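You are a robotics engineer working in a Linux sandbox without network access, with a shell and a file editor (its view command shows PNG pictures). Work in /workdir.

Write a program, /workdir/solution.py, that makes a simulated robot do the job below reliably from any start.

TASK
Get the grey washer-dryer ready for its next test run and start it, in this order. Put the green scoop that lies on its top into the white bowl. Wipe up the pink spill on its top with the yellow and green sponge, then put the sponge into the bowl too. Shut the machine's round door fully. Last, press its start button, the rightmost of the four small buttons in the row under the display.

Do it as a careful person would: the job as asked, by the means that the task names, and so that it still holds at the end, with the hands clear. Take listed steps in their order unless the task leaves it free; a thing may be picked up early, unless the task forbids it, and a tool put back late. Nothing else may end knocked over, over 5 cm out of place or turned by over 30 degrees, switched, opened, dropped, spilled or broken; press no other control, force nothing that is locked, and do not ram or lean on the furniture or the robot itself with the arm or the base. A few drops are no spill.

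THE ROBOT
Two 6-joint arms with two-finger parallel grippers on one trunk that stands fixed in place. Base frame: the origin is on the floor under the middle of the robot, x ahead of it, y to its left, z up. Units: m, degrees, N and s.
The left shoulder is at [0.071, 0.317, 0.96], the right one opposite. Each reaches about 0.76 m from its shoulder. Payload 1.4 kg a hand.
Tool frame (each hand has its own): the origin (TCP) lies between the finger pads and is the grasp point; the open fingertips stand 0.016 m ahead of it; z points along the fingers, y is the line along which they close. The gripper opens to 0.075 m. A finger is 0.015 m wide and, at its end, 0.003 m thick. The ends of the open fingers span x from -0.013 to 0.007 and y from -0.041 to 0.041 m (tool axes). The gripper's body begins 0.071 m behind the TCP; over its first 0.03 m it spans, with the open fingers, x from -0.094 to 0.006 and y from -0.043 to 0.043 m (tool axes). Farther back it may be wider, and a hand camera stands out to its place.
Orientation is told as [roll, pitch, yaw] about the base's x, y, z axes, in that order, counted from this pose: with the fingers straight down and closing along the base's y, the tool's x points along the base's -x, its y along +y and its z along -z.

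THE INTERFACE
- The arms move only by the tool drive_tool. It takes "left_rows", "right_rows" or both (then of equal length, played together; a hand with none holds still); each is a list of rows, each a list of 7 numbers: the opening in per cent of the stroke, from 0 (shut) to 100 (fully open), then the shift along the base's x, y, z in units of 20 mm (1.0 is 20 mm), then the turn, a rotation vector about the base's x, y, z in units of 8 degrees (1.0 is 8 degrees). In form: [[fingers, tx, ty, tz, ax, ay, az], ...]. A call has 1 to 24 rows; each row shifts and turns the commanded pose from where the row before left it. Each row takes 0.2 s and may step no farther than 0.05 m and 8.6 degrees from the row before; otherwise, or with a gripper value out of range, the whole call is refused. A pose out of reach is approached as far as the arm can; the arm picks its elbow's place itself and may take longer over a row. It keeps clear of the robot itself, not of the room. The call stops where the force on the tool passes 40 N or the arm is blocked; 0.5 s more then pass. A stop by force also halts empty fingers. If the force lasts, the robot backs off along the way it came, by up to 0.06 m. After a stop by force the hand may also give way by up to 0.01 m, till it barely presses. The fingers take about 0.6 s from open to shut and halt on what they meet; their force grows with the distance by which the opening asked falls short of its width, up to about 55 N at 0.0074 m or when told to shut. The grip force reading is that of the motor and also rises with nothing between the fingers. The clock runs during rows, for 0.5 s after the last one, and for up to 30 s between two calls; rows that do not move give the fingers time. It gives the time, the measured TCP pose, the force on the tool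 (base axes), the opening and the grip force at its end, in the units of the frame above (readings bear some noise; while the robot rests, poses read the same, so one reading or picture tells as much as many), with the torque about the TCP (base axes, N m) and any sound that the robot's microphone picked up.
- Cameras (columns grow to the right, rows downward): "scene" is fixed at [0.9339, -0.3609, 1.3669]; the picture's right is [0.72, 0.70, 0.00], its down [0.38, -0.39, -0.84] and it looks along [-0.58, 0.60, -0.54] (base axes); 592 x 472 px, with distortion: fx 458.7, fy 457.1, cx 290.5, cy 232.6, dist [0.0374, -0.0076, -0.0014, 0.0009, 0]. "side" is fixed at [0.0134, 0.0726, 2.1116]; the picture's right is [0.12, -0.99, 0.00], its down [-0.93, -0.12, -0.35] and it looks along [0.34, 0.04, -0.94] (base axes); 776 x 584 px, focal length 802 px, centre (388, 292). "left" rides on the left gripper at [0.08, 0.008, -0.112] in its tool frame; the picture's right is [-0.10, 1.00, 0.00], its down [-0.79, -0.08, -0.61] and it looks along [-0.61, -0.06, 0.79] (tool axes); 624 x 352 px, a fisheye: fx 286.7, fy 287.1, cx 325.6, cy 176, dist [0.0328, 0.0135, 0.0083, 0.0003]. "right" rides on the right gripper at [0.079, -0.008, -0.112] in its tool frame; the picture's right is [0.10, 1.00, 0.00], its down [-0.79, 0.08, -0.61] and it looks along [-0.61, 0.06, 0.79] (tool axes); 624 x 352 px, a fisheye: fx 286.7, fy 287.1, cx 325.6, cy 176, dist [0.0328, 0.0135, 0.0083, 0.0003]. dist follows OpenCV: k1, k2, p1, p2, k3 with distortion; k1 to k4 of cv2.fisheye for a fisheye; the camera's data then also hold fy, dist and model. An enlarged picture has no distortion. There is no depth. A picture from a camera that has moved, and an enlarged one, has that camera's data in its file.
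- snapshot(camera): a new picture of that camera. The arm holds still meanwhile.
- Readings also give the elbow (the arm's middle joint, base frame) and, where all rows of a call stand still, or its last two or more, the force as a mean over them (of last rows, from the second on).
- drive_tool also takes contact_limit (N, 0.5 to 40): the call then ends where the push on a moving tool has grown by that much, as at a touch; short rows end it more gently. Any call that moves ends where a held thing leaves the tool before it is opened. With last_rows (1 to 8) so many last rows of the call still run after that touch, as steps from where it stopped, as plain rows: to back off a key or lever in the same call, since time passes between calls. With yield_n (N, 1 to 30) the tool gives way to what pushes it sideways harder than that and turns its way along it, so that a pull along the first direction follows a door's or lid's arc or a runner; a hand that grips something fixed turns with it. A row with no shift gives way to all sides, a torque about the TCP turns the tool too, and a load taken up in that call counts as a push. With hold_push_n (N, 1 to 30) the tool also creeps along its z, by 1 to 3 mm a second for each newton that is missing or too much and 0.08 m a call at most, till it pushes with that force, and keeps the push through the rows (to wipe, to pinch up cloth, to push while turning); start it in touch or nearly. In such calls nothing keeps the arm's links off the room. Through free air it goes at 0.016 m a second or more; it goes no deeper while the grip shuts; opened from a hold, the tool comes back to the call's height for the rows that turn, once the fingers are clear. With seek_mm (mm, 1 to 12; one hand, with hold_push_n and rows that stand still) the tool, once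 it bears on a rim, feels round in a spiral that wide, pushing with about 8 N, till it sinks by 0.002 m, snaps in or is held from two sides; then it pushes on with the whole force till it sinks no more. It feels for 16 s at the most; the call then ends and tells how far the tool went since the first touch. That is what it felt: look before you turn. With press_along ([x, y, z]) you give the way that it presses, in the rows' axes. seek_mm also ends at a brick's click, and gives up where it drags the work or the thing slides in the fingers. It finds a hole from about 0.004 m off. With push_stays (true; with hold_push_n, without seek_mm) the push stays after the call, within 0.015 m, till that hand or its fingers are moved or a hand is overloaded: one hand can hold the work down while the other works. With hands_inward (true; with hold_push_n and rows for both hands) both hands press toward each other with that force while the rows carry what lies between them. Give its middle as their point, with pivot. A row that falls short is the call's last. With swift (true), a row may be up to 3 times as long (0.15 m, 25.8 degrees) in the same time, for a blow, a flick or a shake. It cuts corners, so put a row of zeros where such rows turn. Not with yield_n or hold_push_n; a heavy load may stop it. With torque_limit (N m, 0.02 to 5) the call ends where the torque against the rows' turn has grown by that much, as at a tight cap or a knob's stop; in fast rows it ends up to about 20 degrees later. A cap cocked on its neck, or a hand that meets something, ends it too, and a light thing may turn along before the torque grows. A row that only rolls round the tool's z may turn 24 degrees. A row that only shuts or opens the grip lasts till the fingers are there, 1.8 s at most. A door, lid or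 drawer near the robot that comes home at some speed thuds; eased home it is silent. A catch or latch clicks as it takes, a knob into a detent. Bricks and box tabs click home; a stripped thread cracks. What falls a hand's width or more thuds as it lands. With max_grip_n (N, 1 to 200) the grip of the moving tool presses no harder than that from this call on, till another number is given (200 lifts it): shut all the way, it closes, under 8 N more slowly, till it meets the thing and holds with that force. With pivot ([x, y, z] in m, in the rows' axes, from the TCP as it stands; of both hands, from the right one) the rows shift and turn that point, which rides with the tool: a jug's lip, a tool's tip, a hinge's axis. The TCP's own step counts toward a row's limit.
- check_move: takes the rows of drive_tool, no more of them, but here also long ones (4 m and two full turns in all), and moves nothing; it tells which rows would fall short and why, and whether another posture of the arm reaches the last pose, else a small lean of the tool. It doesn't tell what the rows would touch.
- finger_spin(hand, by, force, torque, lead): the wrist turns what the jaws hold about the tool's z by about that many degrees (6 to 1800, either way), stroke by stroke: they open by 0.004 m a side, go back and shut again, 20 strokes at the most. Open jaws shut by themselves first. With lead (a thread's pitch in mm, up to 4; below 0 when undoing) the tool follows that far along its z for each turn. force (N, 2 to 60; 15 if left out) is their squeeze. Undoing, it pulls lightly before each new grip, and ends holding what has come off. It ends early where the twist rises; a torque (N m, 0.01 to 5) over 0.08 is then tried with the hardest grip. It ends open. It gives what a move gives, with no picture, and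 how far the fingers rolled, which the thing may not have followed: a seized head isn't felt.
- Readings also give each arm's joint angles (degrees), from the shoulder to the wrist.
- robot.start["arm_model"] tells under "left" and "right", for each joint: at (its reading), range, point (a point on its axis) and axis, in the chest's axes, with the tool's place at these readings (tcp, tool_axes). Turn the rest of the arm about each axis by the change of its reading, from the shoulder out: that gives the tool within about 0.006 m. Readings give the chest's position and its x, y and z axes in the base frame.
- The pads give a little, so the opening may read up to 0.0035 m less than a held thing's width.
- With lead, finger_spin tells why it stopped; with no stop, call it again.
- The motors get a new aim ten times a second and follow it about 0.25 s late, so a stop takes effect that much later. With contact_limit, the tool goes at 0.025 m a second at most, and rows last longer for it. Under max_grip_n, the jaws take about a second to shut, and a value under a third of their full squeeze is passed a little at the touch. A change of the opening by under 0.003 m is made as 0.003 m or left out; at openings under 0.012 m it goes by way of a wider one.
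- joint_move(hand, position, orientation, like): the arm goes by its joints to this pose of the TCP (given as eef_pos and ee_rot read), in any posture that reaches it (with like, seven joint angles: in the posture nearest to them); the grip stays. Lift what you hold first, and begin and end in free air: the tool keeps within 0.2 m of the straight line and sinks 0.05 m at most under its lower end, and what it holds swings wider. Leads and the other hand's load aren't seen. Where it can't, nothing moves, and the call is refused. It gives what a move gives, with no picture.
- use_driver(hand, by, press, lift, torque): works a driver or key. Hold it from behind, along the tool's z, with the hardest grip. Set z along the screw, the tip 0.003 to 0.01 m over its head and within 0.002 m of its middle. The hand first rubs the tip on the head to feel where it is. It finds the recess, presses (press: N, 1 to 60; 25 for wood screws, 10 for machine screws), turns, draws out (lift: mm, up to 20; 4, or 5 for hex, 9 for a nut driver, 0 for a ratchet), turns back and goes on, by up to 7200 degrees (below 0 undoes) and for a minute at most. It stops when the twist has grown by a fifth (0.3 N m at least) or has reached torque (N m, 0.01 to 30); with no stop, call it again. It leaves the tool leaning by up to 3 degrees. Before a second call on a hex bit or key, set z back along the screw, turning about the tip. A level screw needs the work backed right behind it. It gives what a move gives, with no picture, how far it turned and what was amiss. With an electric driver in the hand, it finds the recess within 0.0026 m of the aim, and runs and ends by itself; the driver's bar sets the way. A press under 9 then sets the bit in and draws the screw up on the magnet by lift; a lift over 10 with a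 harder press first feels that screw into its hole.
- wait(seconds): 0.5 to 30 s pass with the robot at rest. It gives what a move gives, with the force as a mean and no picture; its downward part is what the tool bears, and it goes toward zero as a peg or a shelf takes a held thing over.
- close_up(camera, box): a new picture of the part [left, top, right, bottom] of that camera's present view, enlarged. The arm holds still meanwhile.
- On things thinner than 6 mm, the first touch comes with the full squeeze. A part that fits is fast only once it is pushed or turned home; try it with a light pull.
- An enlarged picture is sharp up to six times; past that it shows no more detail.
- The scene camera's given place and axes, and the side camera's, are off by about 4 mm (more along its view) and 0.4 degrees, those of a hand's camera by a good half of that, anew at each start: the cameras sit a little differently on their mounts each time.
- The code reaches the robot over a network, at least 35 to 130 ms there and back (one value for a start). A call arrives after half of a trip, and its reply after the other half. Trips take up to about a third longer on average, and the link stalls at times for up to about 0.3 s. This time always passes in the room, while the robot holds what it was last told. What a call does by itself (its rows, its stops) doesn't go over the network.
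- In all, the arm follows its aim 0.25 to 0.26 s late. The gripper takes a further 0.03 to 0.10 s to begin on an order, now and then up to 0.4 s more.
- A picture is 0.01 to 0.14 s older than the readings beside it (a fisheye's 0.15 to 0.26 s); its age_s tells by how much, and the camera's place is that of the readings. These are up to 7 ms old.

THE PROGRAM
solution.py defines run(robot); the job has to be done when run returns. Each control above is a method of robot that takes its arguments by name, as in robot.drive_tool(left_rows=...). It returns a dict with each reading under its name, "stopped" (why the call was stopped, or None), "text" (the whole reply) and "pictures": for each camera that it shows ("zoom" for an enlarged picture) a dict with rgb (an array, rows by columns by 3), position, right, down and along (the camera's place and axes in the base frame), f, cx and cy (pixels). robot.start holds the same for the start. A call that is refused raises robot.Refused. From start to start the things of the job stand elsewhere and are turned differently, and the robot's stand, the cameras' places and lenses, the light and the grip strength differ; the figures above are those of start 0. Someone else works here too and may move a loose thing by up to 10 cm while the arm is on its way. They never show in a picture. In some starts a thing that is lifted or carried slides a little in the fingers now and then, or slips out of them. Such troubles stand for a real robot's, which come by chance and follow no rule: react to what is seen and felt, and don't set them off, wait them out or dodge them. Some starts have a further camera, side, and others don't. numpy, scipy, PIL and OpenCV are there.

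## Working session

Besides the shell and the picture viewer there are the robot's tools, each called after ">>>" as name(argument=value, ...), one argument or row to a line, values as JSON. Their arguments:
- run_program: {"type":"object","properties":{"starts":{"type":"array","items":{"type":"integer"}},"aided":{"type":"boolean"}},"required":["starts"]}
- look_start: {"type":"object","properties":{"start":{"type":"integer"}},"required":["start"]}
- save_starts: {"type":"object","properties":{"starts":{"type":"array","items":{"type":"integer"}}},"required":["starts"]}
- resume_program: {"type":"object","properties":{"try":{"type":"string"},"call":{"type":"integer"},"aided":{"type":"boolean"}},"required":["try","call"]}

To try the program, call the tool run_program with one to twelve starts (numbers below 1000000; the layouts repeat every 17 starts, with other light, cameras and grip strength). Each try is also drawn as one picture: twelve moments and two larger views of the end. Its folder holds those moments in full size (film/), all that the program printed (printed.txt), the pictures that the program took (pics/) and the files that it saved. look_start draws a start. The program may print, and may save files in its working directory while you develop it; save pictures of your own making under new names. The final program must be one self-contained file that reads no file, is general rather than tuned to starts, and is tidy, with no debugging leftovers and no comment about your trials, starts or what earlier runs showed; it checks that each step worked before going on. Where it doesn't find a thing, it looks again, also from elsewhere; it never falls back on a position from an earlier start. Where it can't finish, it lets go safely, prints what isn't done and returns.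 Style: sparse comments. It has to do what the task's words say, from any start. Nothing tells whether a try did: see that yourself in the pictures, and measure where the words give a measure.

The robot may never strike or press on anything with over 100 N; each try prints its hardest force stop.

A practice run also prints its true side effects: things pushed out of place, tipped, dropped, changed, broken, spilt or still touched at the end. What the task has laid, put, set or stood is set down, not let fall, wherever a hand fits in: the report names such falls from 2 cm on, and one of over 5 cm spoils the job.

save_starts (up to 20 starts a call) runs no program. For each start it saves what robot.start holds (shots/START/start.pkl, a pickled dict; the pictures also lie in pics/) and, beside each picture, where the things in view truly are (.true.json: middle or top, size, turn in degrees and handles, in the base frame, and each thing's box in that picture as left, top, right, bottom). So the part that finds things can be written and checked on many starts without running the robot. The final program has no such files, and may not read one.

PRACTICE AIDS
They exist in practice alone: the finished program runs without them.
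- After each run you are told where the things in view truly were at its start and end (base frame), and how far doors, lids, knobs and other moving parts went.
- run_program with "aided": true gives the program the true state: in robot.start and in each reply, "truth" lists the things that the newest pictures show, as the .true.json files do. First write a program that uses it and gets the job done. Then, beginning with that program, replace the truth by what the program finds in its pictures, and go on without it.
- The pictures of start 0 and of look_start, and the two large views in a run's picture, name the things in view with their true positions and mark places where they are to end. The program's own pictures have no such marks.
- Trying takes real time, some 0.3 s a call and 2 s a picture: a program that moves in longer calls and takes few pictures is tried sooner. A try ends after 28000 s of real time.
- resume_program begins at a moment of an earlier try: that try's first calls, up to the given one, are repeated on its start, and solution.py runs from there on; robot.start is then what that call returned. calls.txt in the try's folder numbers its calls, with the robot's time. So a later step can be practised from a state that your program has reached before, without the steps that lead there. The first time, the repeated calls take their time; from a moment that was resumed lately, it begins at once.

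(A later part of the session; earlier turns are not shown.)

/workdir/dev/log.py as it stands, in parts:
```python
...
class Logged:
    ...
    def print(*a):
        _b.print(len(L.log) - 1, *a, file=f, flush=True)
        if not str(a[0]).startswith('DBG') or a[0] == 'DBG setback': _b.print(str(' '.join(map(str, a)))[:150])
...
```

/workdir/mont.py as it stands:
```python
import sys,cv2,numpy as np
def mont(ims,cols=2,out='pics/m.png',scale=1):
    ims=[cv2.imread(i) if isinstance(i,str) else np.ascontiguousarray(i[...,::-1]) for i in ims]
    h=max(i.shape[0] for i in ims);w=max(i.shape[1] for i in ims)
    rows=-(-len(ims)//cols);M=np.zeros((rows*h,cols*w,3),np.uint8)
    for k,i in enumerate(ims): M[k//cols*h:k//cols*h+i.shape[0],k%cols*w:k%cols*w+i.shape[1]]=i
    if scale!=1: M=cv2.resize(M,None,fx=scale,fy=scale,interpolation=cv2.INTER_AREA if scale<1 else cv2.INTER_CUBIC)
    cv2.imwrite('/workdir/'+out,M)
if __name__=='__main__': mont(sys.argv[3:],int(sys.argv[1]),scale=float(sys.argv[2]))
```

View /workdir/dev/mont_057_wipe.png

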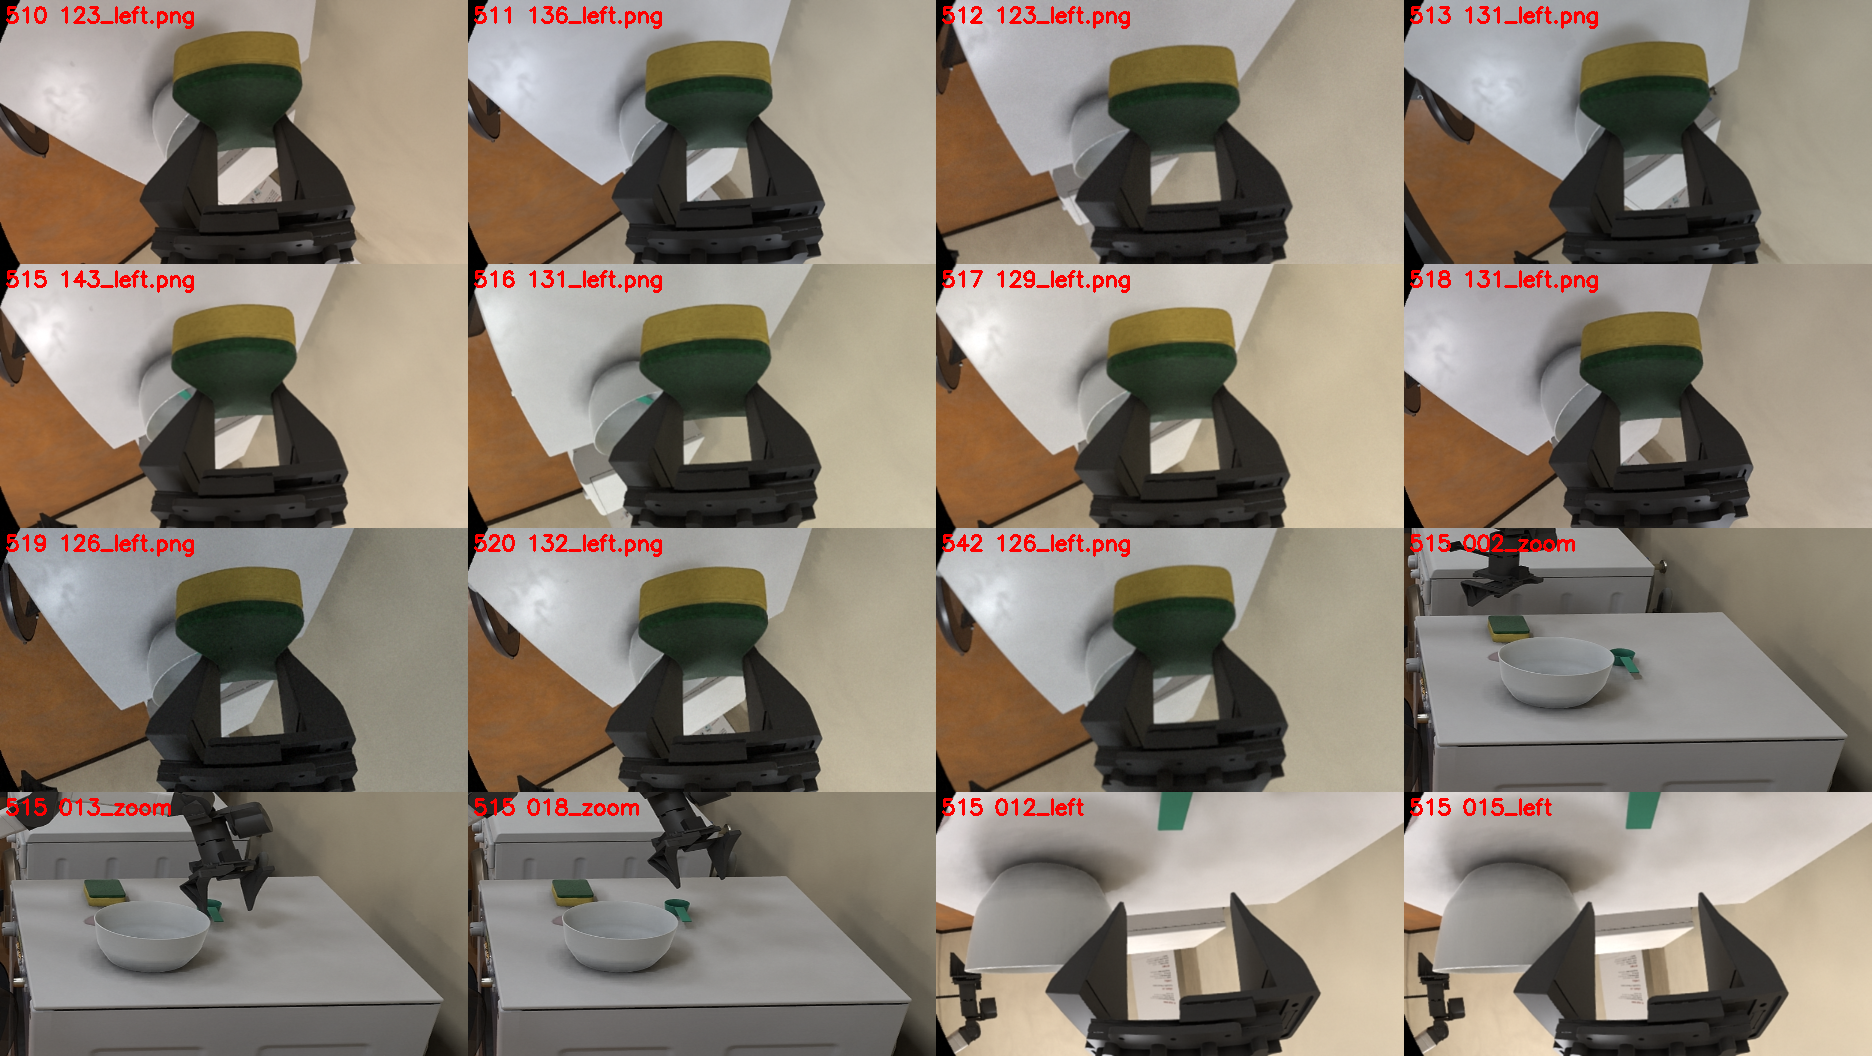

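>>> run_program(
  starts=[521,522,523,524,526,531],
)

```text
start 521: the simulator could not run this start; take another

start 522: the program ran to its end; ended at 312 s after 194 calls; force stops 0; side effects: none; picture: runs/058_start522/film.png
truly, at the start (base frame, m): powder scoop middle [0.581, 0.51, 0.866], turned -45.0 degrees; weighing bowl middle [0.556, 0.337, 0.902], turned -45.0 degrees; sponge middle [0.322, 0.528, 0.868]; grey washer-dryer door middle [0.267, 0.228, 0.552], turned to 25.0 degrees (shut 0.0, open 135.0); grey washer-dryer start button middle [0.369, 0.249, 0.784], slid to -0.0 (shut 0.0, open 0.002); grey washer-dryer power button middle [0.209, 0.408, 0.817], slid to -0.0 (shut 0.0, open 0.002); grey washer-dryer program dial middle [0.241, 0.363, 0.797], turned to 45.0 degrees (shut 0.0, open 315.0); slim washer power button middle [-0.108, 0.781, 0.801], slid to -0.0 (shut 0.0, open 0.002); grey washer-dryer delay button middle [0.297, 0.321, 0.784], slid to -0.0 (shut 0.0, open 0.002); slim washer prewash button middle [-0.132, 0.805, 0.799], slid to -0.0 (shut 0.0, open 0.002); slim washer rinse plus button middle [-0.132, 0.805, 0.778], slid to -0.0 (shut 0.0, open 0.002); slim washer no spin button middle [-0.132, 0.805, 0.758], slid to -0.0 (shut 0.0, open 0.002); masking tape strip middle [0.33, 0.289, 0.831], turned -45.0 degrees; grey washer-dryer rinse plus button middle [0.321, 0.297, 0.784], slid to -0.0 (shut 0.0, open 0.002); slim washer start button middle [-0.132, 0.805, 0.738], slid to -0.0 (shut 0.0, open 0.002); grey washer-dryer prewash button middle [0.345, 0.273, 0.784], slid to -0.0 (shut 0.0, open 0.002)
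truly, at the end (base frame, m): powder scoop middle [0.548, 0.337, 0.864], turned 15.0 degrees; weighing bowl middle [0.556, 0.337, 0.902], turned -45.0 degrees; sponge middle [0.568, 0.34, 0.889]; grey washer-dryer door middle [0.339, 0.281, 0.552], turned to -0.0 degrees (shut 0.0, open 135.0); grey washer-dryer start button middle [0.369, 0.249, 0.784], slid to -0.0 (shut 0.0, open 0.002); grey washer-dryer power button middle [0.209, 0.408, 0.817], slid to -0.0 (shut 0.0, open 0.002); grey washer-dryer program dial middle [0.241, 0.363, 0.797], turned to 45.0 degrees (shut 0.0, open 315.0); grey washer-dryer delay button middle [0.297, 0.321, 0.784], slid to -0.0 (shut 0.0, open 0.002); slim washer power button middle [-0.108, 0.781, 0.801], slid to -0.0 (shut 0.0, open 0.002); masking tape strip middle [0.33, 0.289, 0.831], turned -45.0 degrees; grey washer-dryer rinse plus button middle [0.321, 0.297, 0.784], slid to -0.0 (shut 0.0, open 0.002); slim washer prewash button middle [-0.132, 0.805, 0.799], slid to -0.0 (shut 0.0, open 0.002); slim washer rinse plus button middle [-0.132, 0.805, 0.778], slid to -0.0 (shut 0.0, open 0.002); grey washer-dryer prewash button middle [0.345, 0.273, 0.784], slid to -0.0 (shut 0.0, open 0.002)
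truly, parts that move: grey washer-dryer door turns from 0 (shut) to 135 (open) degrees: 25 at the start, -0 to 25 on the way, -0 at the end; grey washer-dryer start button slides from 0 (shut) to 2 (open) mm: -0 at the start, -0 to -0 on the way, -0 at the end; grey washer-dryer power button slides from 0 (shut) to 2 (open) mm: -0 at the start, -0 to -0 on the way, -0 at the end; grey washer-dryer program dial turns from 0 (shut) to 315 (open) degrees: 45 at the start, 45 to 45 on the way, 45 at the end; slim washer power button slides from 0 (shut) to 2 (open) mm: -0 at the start, -0 to -0 on the way, -0 at the end; grey washer-dryer delay button slides from 0 (shut) to 2 (open) mm: -0 at the start, -0 to -0 on the way, -0 at the end; slim washer prewash button slides from 0 (shut) to 2 (open) mm: -0 at the start, -0 to -0 on the way, -0 at the end; slim washer rinse plus button slides from 0 (shut) to 2 (open) mm: -0 at the start, -0 to -0 on the way, -0 at the end

start 523: the program ran to its end; ended at 304 s after 198 calls; force stops 0; side effects: none; picture: runs/058_start523/film.png
truly, at the start (base frame, m): powder scoop middle [0.581, 0.51, 0.866], turned -45.0 degrees; weighing bowl middle [0.556, 0.337, 0.902], turned -45.0 degrees; sponge middle [0.322, 0.528, 0.868]; grey washer-dryer door middle [0.267, 0.228, 0.552], turned to 25.0 degrees (shut 0.0, open 135.0); grey washer-dryer start button middle [0.369, 0.249, 0.784], slid to -0.0 (shut 0.0, open 0.002); grey washer-dryer power button middle [0.209, 0.408, 0.817], slid to -0.0 (shut 0.0, open 0.002); grey washer-dryer program dial middle [0.241, 0.363, 0.797], turned to 45.0 degrees (shut 0.0, open 315.0); grey washer-dryer delay button middle [0.297, 0.321, 0.784], slid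 to -0.0 (shut 0.0, open 0.002); slim washer power button middle [-0.108, 0.781, 0.801], slid to -0.0 (shut 0.0, open 0.002); grey washer-dryer rinse plus button middle [0.321, 0.297, 0.784], slid to -0.0 (shut 0.0, open 0.002); masking tape strip middle [0.33, 0.289, 0.831], turned -45.0 degrees; grey washer-dryer prewash button middle [0.345, 0.273, 0.784], slid to -0.0 (shut 0.0, open 0.002)
truly, at the end (base frame, m): powder scoop middle [0.548, 0.335, 0.864], turned -2.0 degrees; weighing bowl middle [0.556, 0.337, 0.902], turned -45.0 degrees; sponge middle [0.568, 0.332, 0.889]; grey washer-dryer door middle [0.339, 0.281, 0.552], turned to -0.0 degrees (shut 0.0, open 135.0); grey washer-dryer start button middle [0.369, 0.249, 0.784], slid to -0.0 (shut 0.0, open 0.002); grey washer-dryer power button middle [0.209, 0.408, 0.817], slid to -0.0 (shut 0.0, open 0.002); grey washer-dryer program dial middle [0.241, 0.363, 0.797], turned to 45.0 degrees (shut 0.0, open 315.0); grey washer-dryer delay button middle [0.297, 0.321, 0.784], slid to -0.0 (shut 0.0, open 0.002); slim washer power button middle [-0.108, 0.781, 0.801], slid to -0.0 (shut 0.0, open 0.002); masking tape strip middle [0.33, 0.289, 0.831], turned -45.0 degrees; grey washer-dryer rinse plus button middle [0.321, 0.297, 0.784], slid to -0.0 (shut 0.0, open 0.002); grey washer-dryer prewash button middle [0.345, 0.273, 0.784], slid to -0.0 (shut 0.0, open 0.002)
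truly, parts that move: grey washer-dryer door turns from 0 (shut) to 135 (open) degrees: 25 at the start, -0 to 25 on the way, -0 at the end; grey washer-dryer start button slides from 0 (shut) to 2 (open) mm: -0 at the start, -0 to -0 on the way, -0 at the end; grey washer-dryer power button slides from 0 (shut) to 2 (open) mm: -0 at the start, -0 to -0 on the way, -0 at the end; grey washer-dryer program dial turns from 0 (shut) to 315 (open) degrees: 45 at the start, 45 to 45 on the way, 45 at the end; grey washer-dryer delay button slides from 0 (shut) to 2 (open) mm: -0 at the start, -0 to -0 on the way, -0 at the end; slim washer power button slides from 0 (shut) to 2 (open) mm: -0 at the start, -0 to -0 on the way, -0 at the end; grey washer-dryer rinse plus button slides from 0 (shut) to 2 (open) mm: -0 at the start, -0 to -0 on the way, -0 at the end; grey washer-dryer prewash button slides from 0 (shut) to 2 (open) mm: -0 at the start, -0 to -0 on the way, -0 at the end

start 524: the program ran to its end; ended at 310 s after 206 calls; force stops 0; side effects: none; picture: runs/058_start524/film.png
truly, at the start (base frame, m): powder scoop middle [0.581, 0.51, 0.866], turned -45.0 degrees; weighing bowl middle [0.556, 0.337, 0.902], turned -45.0 degrees; sponge middle [0.322, 0.528, 0.868]; grey washer-dryer door middle [0.267, 0.228, 0.552], turned to 25.0 degrees (shut 0.0, open 135.0); grey washer-dryer start button middle [0.369, 0.249, 0.784], slid to -0.0 (shut 0.0, open 0.002); grey washer-dryer program dial middle [0.241, 0.363, 0.797], turned to 45.0 degrees (shut 0.0, open 315.0); masking tape strip middle [0.33, 0.289, 0.831], turned -45.0 degrees; grey washer-dryer prewash button middle [0.345, 0.273, 0.784], slid to -0.0 (shut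 0.0, open 0.002)
truly, at the end (base frame, m): powder scoop middle [0.547, 0.335, 0.864], turned 17.0 degrees; weighing bowl middle [0.556, 0.337, 0.902], turned -45.0 degrees; sponge middle [0.569, 0.34, 0.888]; grey washer-dryer door middle [0.339, 0.281, 0.552], turned to -0.0 degrees (shut 0.0, open 135.0); grey washer-dryer start button middle [0.369, 0.249, 0.784], slid to -0.0 (shut 0.0, open 0.002); grey washer-dryer power button middle [0.209, 0.408, 0.817], slid to -0.0 (shut 0.0, open 0.002); grey washer-dryer program dial middle [0.241, 0.363, 0.797], turned to 45.0 degrees (shut 0.0, open 315.0); grey washer-dryer delay button middle [0.297, 0.321, 0.784], slid to -0.0 (shut 0.0, open 0.002); masking tape strip middle [0.33, 0.289, 0.831], turned -45.0 degrees; grey washer-dryer rinse plus button middle [0.321, 0.297, 0.784], slid to -0.0 (shut 0.0, open 0.002); grey washer-dryer prewash button middle [0.345, 0.273, 0.784], slid to -0.0 (shut 0.0, open 0.002)
truly, parts that move: grey washer-dryer door turns from 0 (shut) to 135 (open) degrees: 25 at the start, -0 to 25 on the way, -0 at the end; grey washer-dryer start button slides from 0 (shut) to 2 (open) mm: -0 at the start, -0 to -0 on the way, -0 at the end; grey washer-dryer program dial turns from 0 (shut) to 315 (open) degrees: 45 at the start, 45 to 45 on the way, 45 at the end; grey washer-dryer prewash button slides from 0 (shut) to 2 (open) mm: -0 at the start, -0 to -0 on the way, -0 at the end; grey washer-dryer power button slides from 0 (shut) to 2 (open) mm: -0 at the start, -0 to -0 on the way, -0 at the end; grey washer-dryer delay button slides from 0 (shut) to 2 (open) mm: -0 at the start, -0 to -0 on the way, -0 at the end; slim washer power button slides from 0 (shut) to 2 (open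) mm: -0 at the start, -0 to -0 on the way, -0 at the end; grey washer-dryer rinse plus button slides from 0 (shut) to 2 (open) mm: -0 at the start, -0 to -0 on the way, -0 at the end

start 526: the program ran to its end; ended at 348 s after 223 calls; force stops 0; side effects: none; picture: runs/058_start526/film.png
truly, at the start (base frame, m): powder scoop middle [0.581, 0.51, 0.866], turned -45.0 degrees; weighing bowl middle [0.556, 0.337, 0.902], turned -45.0 degrees; sponge middle [0.322, 0.528, 0.868]; grey washer-dryer door middle [0.267, 0.228, 0.552], turned to 25.0 degrees (shut 0.0, open 135.0); grey washer-dryer start button middle [0.369, 0.249, 0.784], slid to -0.0 (shut 0.0, open 0.002); grey washer-dryer program dial middle [0.241, 0.363, 0.797], turned to 45.0 degrees (shut 0.0, open 315.0); grey washer-dryer delay button middle [0.297, 0.321, 0.784], slid to -0.0 (shut 0.0, open 0.002); grey washer-dryer rinse plus button middle [0.321, 0.297, 0.784], slid to -0.0 (shut 0.0, open 0.002); masking tape strip middle [0.33, 0.289, 0.831], turned -45.0 degrees; slim washer power button middle [-0.108, 0.781, 0.801], slid to -0.0 (shut 0.0, open 0.002); grey washer-dryer prewash button middle [0.345, 0.273, 0.784], slid to -0.0 (shut 0.0, open 0.002); slim washer no spin button middle [-0.132, 0.805, 0.758], slid to -0.0 (shut 0.0, open 0.002); slim washer start button middle [-0.132, 0.805, 0.738], slid to -0.0 (shut 0.0, open 0.002)
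truly, at the end (base frame, m): powder scoop middle [0.55, 0.334, 0.864], turned 7.0 degrees; weighing bowl middle [0.556, 0.337, 0.902], turned -45.0 degrees; sponge middle [0.566, 0.343, 0.889]; grey washer-dryer door middle [0.339, 0.281, 0.552], turned to -0.0 degrees (shut 0.0, open 135.0); grey washer-dryer start button middle [0.369, 0.249, 0.784], slid to -0.0 (shut 0.0, open 0.002); grey washer-dryer power button middle [0.209, 0.408, 0.817], slid to -0.0 (shut 0.0, open 0.002); grey washer-dryer program dial middle [0.241, 0.363, 0.797], turned to 45.0 degrees (shut 0.0, open 315.0); grey washer-dryer delay button middle [0.297, 0.321, 0.784], slid to -0.0 (shut 0.0, open 0.002); slim washer power button middle [-0.108, 0.781, 0.801], slid to -0.0 (shut 0.0, open 0.002); masking tape strip middle [0.33, 0.289, 0.831], turned -45.0 degrees; grey washer-dryer rinse plus button middle [0.321, 0.297, 0.784], slid to -0.0 (shut 0.0, open 0.002); slim washer no spin button middle [-0.132, 0.805, 0.758], slid to -0.0 (shut 0.0, open 0.002); grey washer-dryer prewash button middle [0.345, 0.273, 0.784], slid to -0.0 (shut 0.0, open 0.002); slim washer start button middle [-0.132, 0.805, 0.738], slid to -0.0 (shut 0.0, open 0.002)
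truly, parts that move: grey washer-dryer door turns from 0 (shut) to 135 (open) degrees: 25 at the start, -0 to 25 on the way, -0 at the end; grey washer-dryer start button slides from 0 (shut) to 2 (open) mm: -0 at the start, -0 to -0 on the way, -0 at the end; grey washer-dryer program dial turns from 0 (shut) to 315 (open) degrees: 45 at the start, 45 to 45 on the way, 45 at the end; grey washer-dryer delay button slides from 0 (shut) to 2 (open) mm: -0 at the start, -0 to -0 on the way, -0 at the end; grey washer-dryer rinse plus button slides from 0 (shut) to 2 (open) mm: -0 at the start, -0 to -0 on the way, -0 at the end; slim washer power button slides from 0 (shut) to 2 (open) mm: -0 at the start, -0 to -0 on the way, -0 at the end; grey washer-dryer prewash button slides from 0 (shut) to 2 (open) mm: -0 at the start, -0 to -0 on the way, -0 at the end; slim washer no spin button slides from 0 (shut) to 2 (open) mm: -0 at the start, -0 to -0 on the way, -0 at the end
Trying again: the scoop is not where it was

start 531: the program ran to its end; ended at 309 s after 198 calls; force stops 0; side effects: none; picture: runs/058_start531/film.png
truly, at the start (base frame, m): powder scoop middle [0.651, 0.51, 0.866], turned -45.0 degrees; weighing bowl middle [0.626, 0.337, 0.902], turned -45.0 degrees; sponge middle [0.393, 0.528, 0.868]; grey washer-dryer door middle [0.338, 0.228, 0.552], turned to 25.0 degrees (shut 0.0, open 135.0); grey washer-dryer start button middle [0.44, 0.249, 0.784], slid to -0.0 (shut 0.0, open 0.002); grey washer-dryer power button middle [0.28, 0.408, 0.817], slid to -0.0 (shut 0.0, open 0.002); grey washer-dryer program dial middle [0.312, 0.363, 0.797], turned to 45.0 degrees (shut 0.0, open 315.0); grey washer-dryer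 delay button middle [0.367, 0.321, 0.784], slid to -0.0 (shut 0.0, open 0.002); grey washer-dryer rinse plus button middle [0.392, 0.297, 0.784], slid to -0.0 (shut 0.0, open 0.002); masking tape strip middle [0.401, 0.289, 0.831], turned -45.0 degrees; grey washer-dryer prewash button middle [0.416, 0.273, 0.784], slid to -0.0 (shut 0.0, open 0.002); slim washer temperature dial middle [-0.149, 0.881, 0.762], turned to 30.0 degrees (shut -90.0, open 90.0)
truly, at the end (base frame, m): powder scoop middle [0.618, 0.334, 0.864], turned -16.0 degrees; weighing bowl middle [0.626, 0.337, 0.902], turned -45.0 degrees; sponge middle [0.64, 0.339, 0.888]; grey washer-dryer door middle [0.41, 0.281, 0.552], turned to -0.0 degrees (shut 0.0, open 135.0); grey washer-dryer start button middle [0.44, 0.249, 0.784], slid to -0.0 (shut 0.0, open 0.002); grey washer-dryer power button middle [0.28, 0.408, 0.817], slid to -0.0 (shut 0.0, open 0.002); grey washer-dryer program dial middle [0.312, 0.363, 0.797], turned to 45.0 degrees (shut 0.0, open 315.0); grey washer-dryer delay button middle [0.367, 0.321, 0.784], slid to -0.0 (shut 0.0, open 0.002); masking tape strip middle [0.401, 0.289, 0.831], turned -45.0 degrees; grey washer-dryer rinse plus button middle [0.392, 0.297, 0.784], slid to -0.0 (shut 0.0, open 0.002)
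truly, parts that move: grey washer-dryer door turns from 0 (shut) to 135 (open) degrees: 25 at the start, -0 to 25 on the way, -0 at the end; grey washer-dryer start button slides from 0 (shut) to 2 (open) mm: -0 at the start, -0 to -0 on the way, -0 at the end; grey washer-dryer power button slides from 0 (shut) to 2 (open) mm: -0 at the start, -0 to -0 on the way, -0 at the end; grey washer-dryer program dial turns from 0 (shut) to 315 (open) degrees: 45 at the start, 45 to 45 on the way, 45 at the end; grey washer-dryer delay button slides from 0 (shut) to 2 (open) mm: -0 at the start, -0 to -0 on the way, -0 at the end; grey washer-dryer rinse plus button slides from 0 (shut) to 2 (open) mm: -0 at the start, -0 to -0 on the way, -0 at the end; grey washer-dryer prewash button slides from 0 (shut) to 2 (open) mm: -0 at the start, -0 to -0 on the way, -0 at the end; slim washer temperature dial turns from -90 (shut) to 90 (open) degrees: 30 at the start, 30 to 30 on the way, 30 at the end
```

```bash
cd /workdir && cmp solution.py final_v7.py && echo same && python3 dev/mont.py 058; ls dev | grep 058; ls -d */058* 2>/dev/null; ls; cat dev/mont.py
```

```text
same
mont_058_panel.png
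runs/058_start522
runs/058_start523
runs/058_start524
runs/058_start526
runs/058_start531
__pycache__
dev
fin.sh
final_v4.py
final_v5.py
final_v6.py
final_v7.py
mk.sh
mont.py
pics
runs
shots
solution.py
src
src_v1
src_v2
src_v3
src_v4
src_v5
src_v6
src_v7
start0
tr.py
import sys, glob, os
from PIL import Image, ImageDraw
run=sys.argv[1]
ds=sorted(glob.glob(f'/workdir/runs/{run}_start*'))
W,H=468,264
M=Image.new('RGB',(W*4,H*3))
for i,d in enumerate(ds):
    f=sorted(glob.glob(d+'/pics/*_right.png'))[-1]
    im=Image.open(f).convert('RGB').resize((W,H),Image.LANCZOS)
    ImageDraw.Draw(im).text((4,4),os.path.basename(d)+' '+os.path.basename(f),fill=(255,0,0))
    M.paste(im,((i%4)*W,(i//4)*H))
M.save(f'/workdir/dev/mont_{run}_panel.png')
```

View /workdir/dev/mont_058_panel.png

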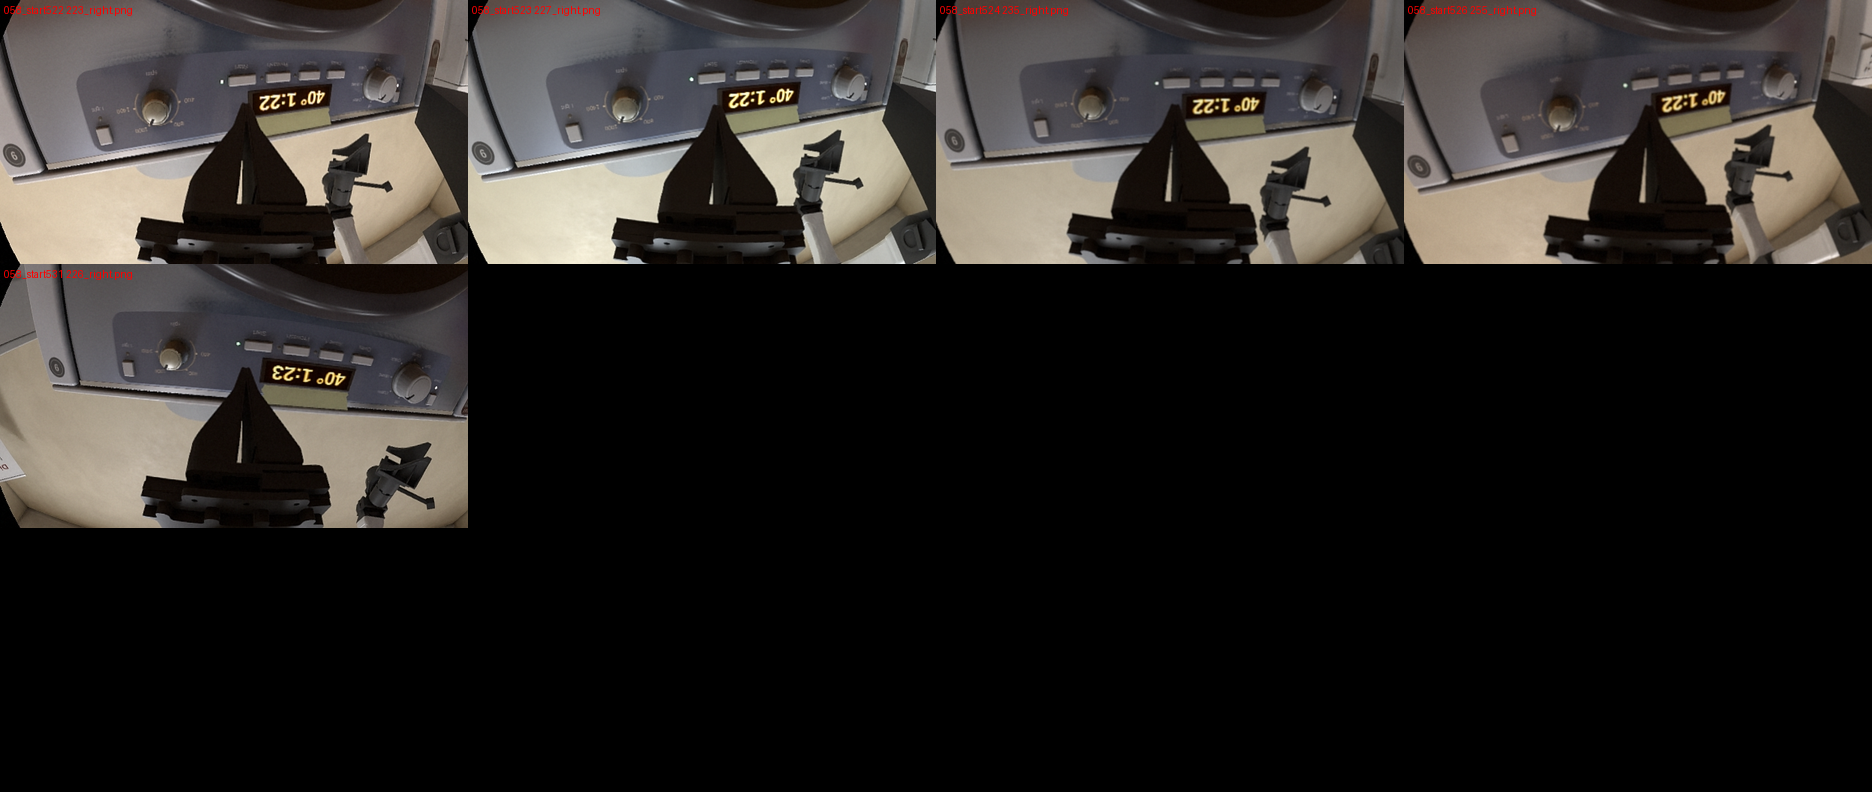

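```bash
cd /workdir && for d in runs/058_start*; do echo "== $d"; ls $d; cat $d/printed.txt; ls $d/film | tr '\n' ' '; echo; ls $d/pics | grep png | tr '\n' ' '; echo; done
```

```text
== runs/058_start522
calls.txt
film
film.png
pics
printed.txt
solution.py
00_0s.png 01_28s.png 02_47s.png 03_65s.png 04_85s.png 05_106s.png 06_133s.png 07_157s.png 08_187s.png 09_230s.png 10_275s.png 11_312s.png 
000_left.png 000_right.png 000_scene.png 000_side.png 001_left.png 002_zoom.png 003_zoom.png 007_left.png 008_zoom.png 009_zoom.png 012_left.png 013_zoom.png 014_zoom.png 015_left.png 018_left.png 022_left.png 033_left.png 035_left.png 038_left.png 039_left.png 040_zoom.png 041_zoom.png 044_left.png 045_left.png 046_zoom.png 047_zoom.png 050_left.png 051_left.png 052_zoom.png 054_zoom.png 074_left.png 075_zoom.png 076_zoom.png 078_left.png 079_zoom.png 080_zoom.png 083_left.png 084_zoom.png 085_zoom.png 091_left.png 092_zoom.png 093_zoom.png 094_left.png 098_left.png 100_left.png 105_left.png 107_left.png 108_left.png 109_zoom.png 110_zoom.png 125_left.png 129_left.png 130_zoom.png 131_zoom.png 133_left.png 134_left.png 135_zoom.png 136_zoom.png 139_left.png 140_left.png 141_zoom.png 142_zoom.png 145_left.png 146_left.png 147_zoom.png 148_zoom.png 166_left.png 167_zoom.png 168_zoom.png 173_zoom.png 174_zoom.png 175_right.png 194_right.png 198_right.png 200_right.png 202_right.png 204_right.png 207_right.png 210_right.png 217_right.png 219_right.png 221_right.png 223_right.png 
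== runs/058_start523
calls.txt
film
film.png
pics
printed.txt
solution.py
00_0s.png 01_25s.png 02_44s.png 03_62s.png 04_81s.png 05_100s.png 06_129s.png 07_154s.png 08_188s.png 09_225s.png 10_269s.png 11_304s.png 
000_left.png 000_right.png 000_scene.png 000_side.png 001_left.png 002_zoom.png 003_zoom.png 007_left.png 008_zoom.png 009_zoom.png 012_left.png 013_zoom.png 014_zoom.png 015_left.png 017_left.png 022_left.png 026_left.png 028_left.png 031_left.png 032_left.png 033_zoom.png 034_zoom.png 037_left.png 038_left.png 039_zoom.png 040_zoom.png 044_left.png 045_left.png 046_zoom.png 047_zoom.png 067_left.png 068_zoom.png 069_zoom.png 072_left.png 073_zoom.png 074_zoom.png 076_left.png 077_zoom.png 078_zoom.png 084_left.png 085_zoom.png 086_zoom.png 087_left.png 091_left.png 094_left.png 099_left.png 102_left.png 103_left.png 104_zoom.png 105_zoom.png 119_left.png 123_left.png 124_zoom.png 125_zoom.png 127_left.png 128_left.png 129_zoom.png 130_zoom.png 134_left.png 135_left.png 136_zoom.png 137_zoom.png 140_left.png 141_left.png 142_zoom.png 143_zoom.png 161_left.png 162_zoom.png 163_zoom.png 169_zoom.png 170_zoom.png 171_right.png 197_right.png 200_right.png 203_right.png 205_right.png 207_right.png 210_right.png 213_right.png 221_right.png 223_right.png 225_right.png 227_right.png 
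== runs/058_start524
calls.txt
film
film.png
pics
printed.txt
solution.py
00_0s.png 01_24s.png 02_44s.png 03_63s.png 04_80s.png 05_98s.png 06_126s.png 07_153s.png 08_187s.png 09_228s.png 10_273s.png 11_310s.png 
000_left.png 000_right.png 000_scene.png 000_side.png 001_left.png 002_zoom.png 003_zoom.png 007_left.png 008_zoom.png 009_zoom.png 012_left.png 013_zoom.png 014_zoom.png 015_left.png 024_left.png 035_left.png 041_left.png 043_left.png 046_left.png 047_left.png 048_zoom.png 049_zoom.png 052_left.png 053_left.png 054_zoom.png 055_zoom.png 059_left.png 060_left.png 061_zoom.png 062_zoom.png 081_left.png 082_zoom.png 083_zoom.png 086_left.png 087_zoom.png 088_zoom.png 090_left.png 091_zoom.png 092_zoom.png 098_left.png 099_zoom.png 100_zoom.png 101_left.png 105_left.png 108_left.png 113_left.png 115_left.png 116_left.png 117_zoom.png 118_zoom.png 132_left.png 136_left.png 137_zoom.png 138_zoom.png 140_left.png 141_left.png 142_zoom.png 143_zoom.png 147_left.png 148_left.png 149_zoom.png 150_zoom.png 153_left.png 154_left.png 155_zoom.png 156_zoom.png 174_left.png 175_zoom.png 176_zoom.png 182_zoom.png 183_zoom.png 184_right.png 204_right.png 208_right.png 210_right.png 212_right.png 214_right.png 217_right.png 220_right.png 229_right.png 231_right.png 233_right.png 235_right.png 
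== runs/058_start526
calls.txt
film
film.png
pics
printed.txt
solution.py
Trying again: the scoop is not where it was
00_0s.png 01_27s.png 02_49s.png 03_67s.png 04_86s.png 05_111s.png 06_133s.png 07_173s.png 08_208s.png 09_248s.png 10_313s.png 11_348s.png 
000_left.png 000_right.png 000_scene.png 000_side.png 001_left.png 002_zoom.png 003_zoom.png 007_left.png 008_zoom.png 009_zoom.png 012_left.png 013_zoom.png 014_zoom.png 015_left.png 020_left.png 022_left.png 023_zoom.png 024_zoom.png 025_left.png 026_zoom.png 027_zoom.png 030_left.png 031_zoom.png 032_zoom.png 036_left.png 037_zoom.png 038_zoom.png 039_left.png 049_left.png 060_left.png 067_left.png 069_left.png 072_left.png 073_left.png 074_zoom.png 075_zoom.png 078_left.png 079_left.png 080_zoom.png 081_zoom.png 085_left.png 086_left.png 087_zoom.png 088_zoom.png 107_left.png 108_zoom.png 109_zoom.png 111_left.png 112_zoom.png 113_zoom.png 116_left.png 117_zoom.png 118_zoom.png 123_left.png 124_zoom.png 125_zoom.png 126_left.png 129_left.png 133_left.png 137_left.png 140_left.png 141_left.png 142_zoom.png 143_zoom.png 156_left.png 160_left.png 161_zoom.png 162_zoom.png 164_left.png 165_left.png 166_zoom.png 167_zoom.png 171_left.png 172_left.png 173_zoom.png 174_zoom.png 177_left.png 178_left.png 179_zoom.png 180_zoom.png 196_left.png 197_zoom.png 198_zoom.png 204_zoom.png 205_zoom.png 206_right.png 226_right.png 229_right.png 232_right.png 234_right.png 236_right.png 239_right.png 242_right.png 249_right.png 251_right.png 253_right.png 255_right.png 
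== runs/058_start531
calls.txt
film
film.png
pics
printed.txt
solution.py
00_0s.png 01_24s.png 02_43s.png 03_65s.png 04_85s.png 05_107s.png 06_127s.png 07_157s.png 08_184s.png 09_219s.png 10_264s.png 11_309s.png 
000_left.png 000_right.png 000_scene.png 000_side.png 001_left.png 002_zoom.png 003_zoom.png 007_left.png 008_zoom.png 009_zoom.png 012_left.png 013_zoom.png 014_zoom.png 015_left.png 023_left.png 027_left.png 039_left.png 041_left.png 044_left.png 045_left.png 046_zoom.png 047_zoom.png 049_left.png 050_left.png 051_zoom.png 052_zoom.png 056_left.png 057_left.png 058_zoom.png 059_zoom.png 074_left.png 075_zoom.png 076_zoom.png 078_left.png 079_zoom.png 080_zoom.png 083_left.png 084_zoom.png 085_zoom.png 090_left.png 091_zoom.png 092_zoom.png 093_left.png 097_left.png 100_left.png 105_left.png 107_left.png 108_left.png 109_zoom.png 110_zoom.png 129_left.png 133_left.png 134_zoom.png 135_zoom.png 137_left.png 138_left.png 139_zoom.png 140_zoom.png 142_left.png 143_left.png 144_zoom.png 145_zoom.png 149_left.png 150_left.png 151_zoom.png 152_zoom.png 169_left.png 170_zoom.png 171_zoom.png 177_zoom.png 178_zoom.png 179_right.png 197_right.png 200_right.png 202_right.png 205_right.png 207_right.png 210_right.png 213_right.png 219_right.png 222_right.png 224_right.png 226_right.png 
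```

```bash
cd /workdir && python3 - <<'E'
import glob, os
from PIL import Image, ImageDraw
def sheet(files, cols, W, H, out):
    rows=(len(files)+cols-1)//cols
    M=Image.new('RGB',(W*cols,H*rows))
    for i,f in enumerate(files):
        im=Image.open(f).convert('RGB'); im.thumbnail((W,H),Image.LANCZOS) if im.width>W or im.height>H else None
        ImageDraw.Draw(im).text((4,4),f.replace('runs/',''),fill=(255,0,0))
        M.paste(im,((i%cols)*W,(i//cols)*H))
    M.save(out)
ds=sorted(glob.glob('runs/058_start*'))
print(Image.open(sorted(glob.glob(ds[0]+'/film/*.png'))[-1]).size)
sheet([sorted(glob.glob(d+'/film/*.png'))[-1] for d in ds],3,620,480,'dev/m058_end.png')
pre={'522':'083','523':'076','524':'090','526':'116','531':'083'}
post={'522':'129','523':'123','524':'136','526':'160','531':'133'}
last={'522':'166','523':'161','524':'174','526':'196','531':'169'}
fs=[]
for d in ds:
    k=d[-3:]
    fs+= [f'{d}/pics/{pre[k]}_left.png',f'{d}/pics/{post[k]}_left.png',f'{d}/pics/{last[k]}_left.png']
sheet(fs,3,624,352,'dev/m058_wipe.png')
d='runs/058_start531/pics/'
sheet([d+n+'_right.png' for n in ('200','213','219','222','224','226')],3,624,352,'dev/m058_531.png')
d='runs/058_start526/pics/'
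sheet([d+n+'_zoom.png' for n in ('002','013','023','003','014','024')],3,620,480,'dev/m058_526.png')
E
```

```text
(640, 400)
```

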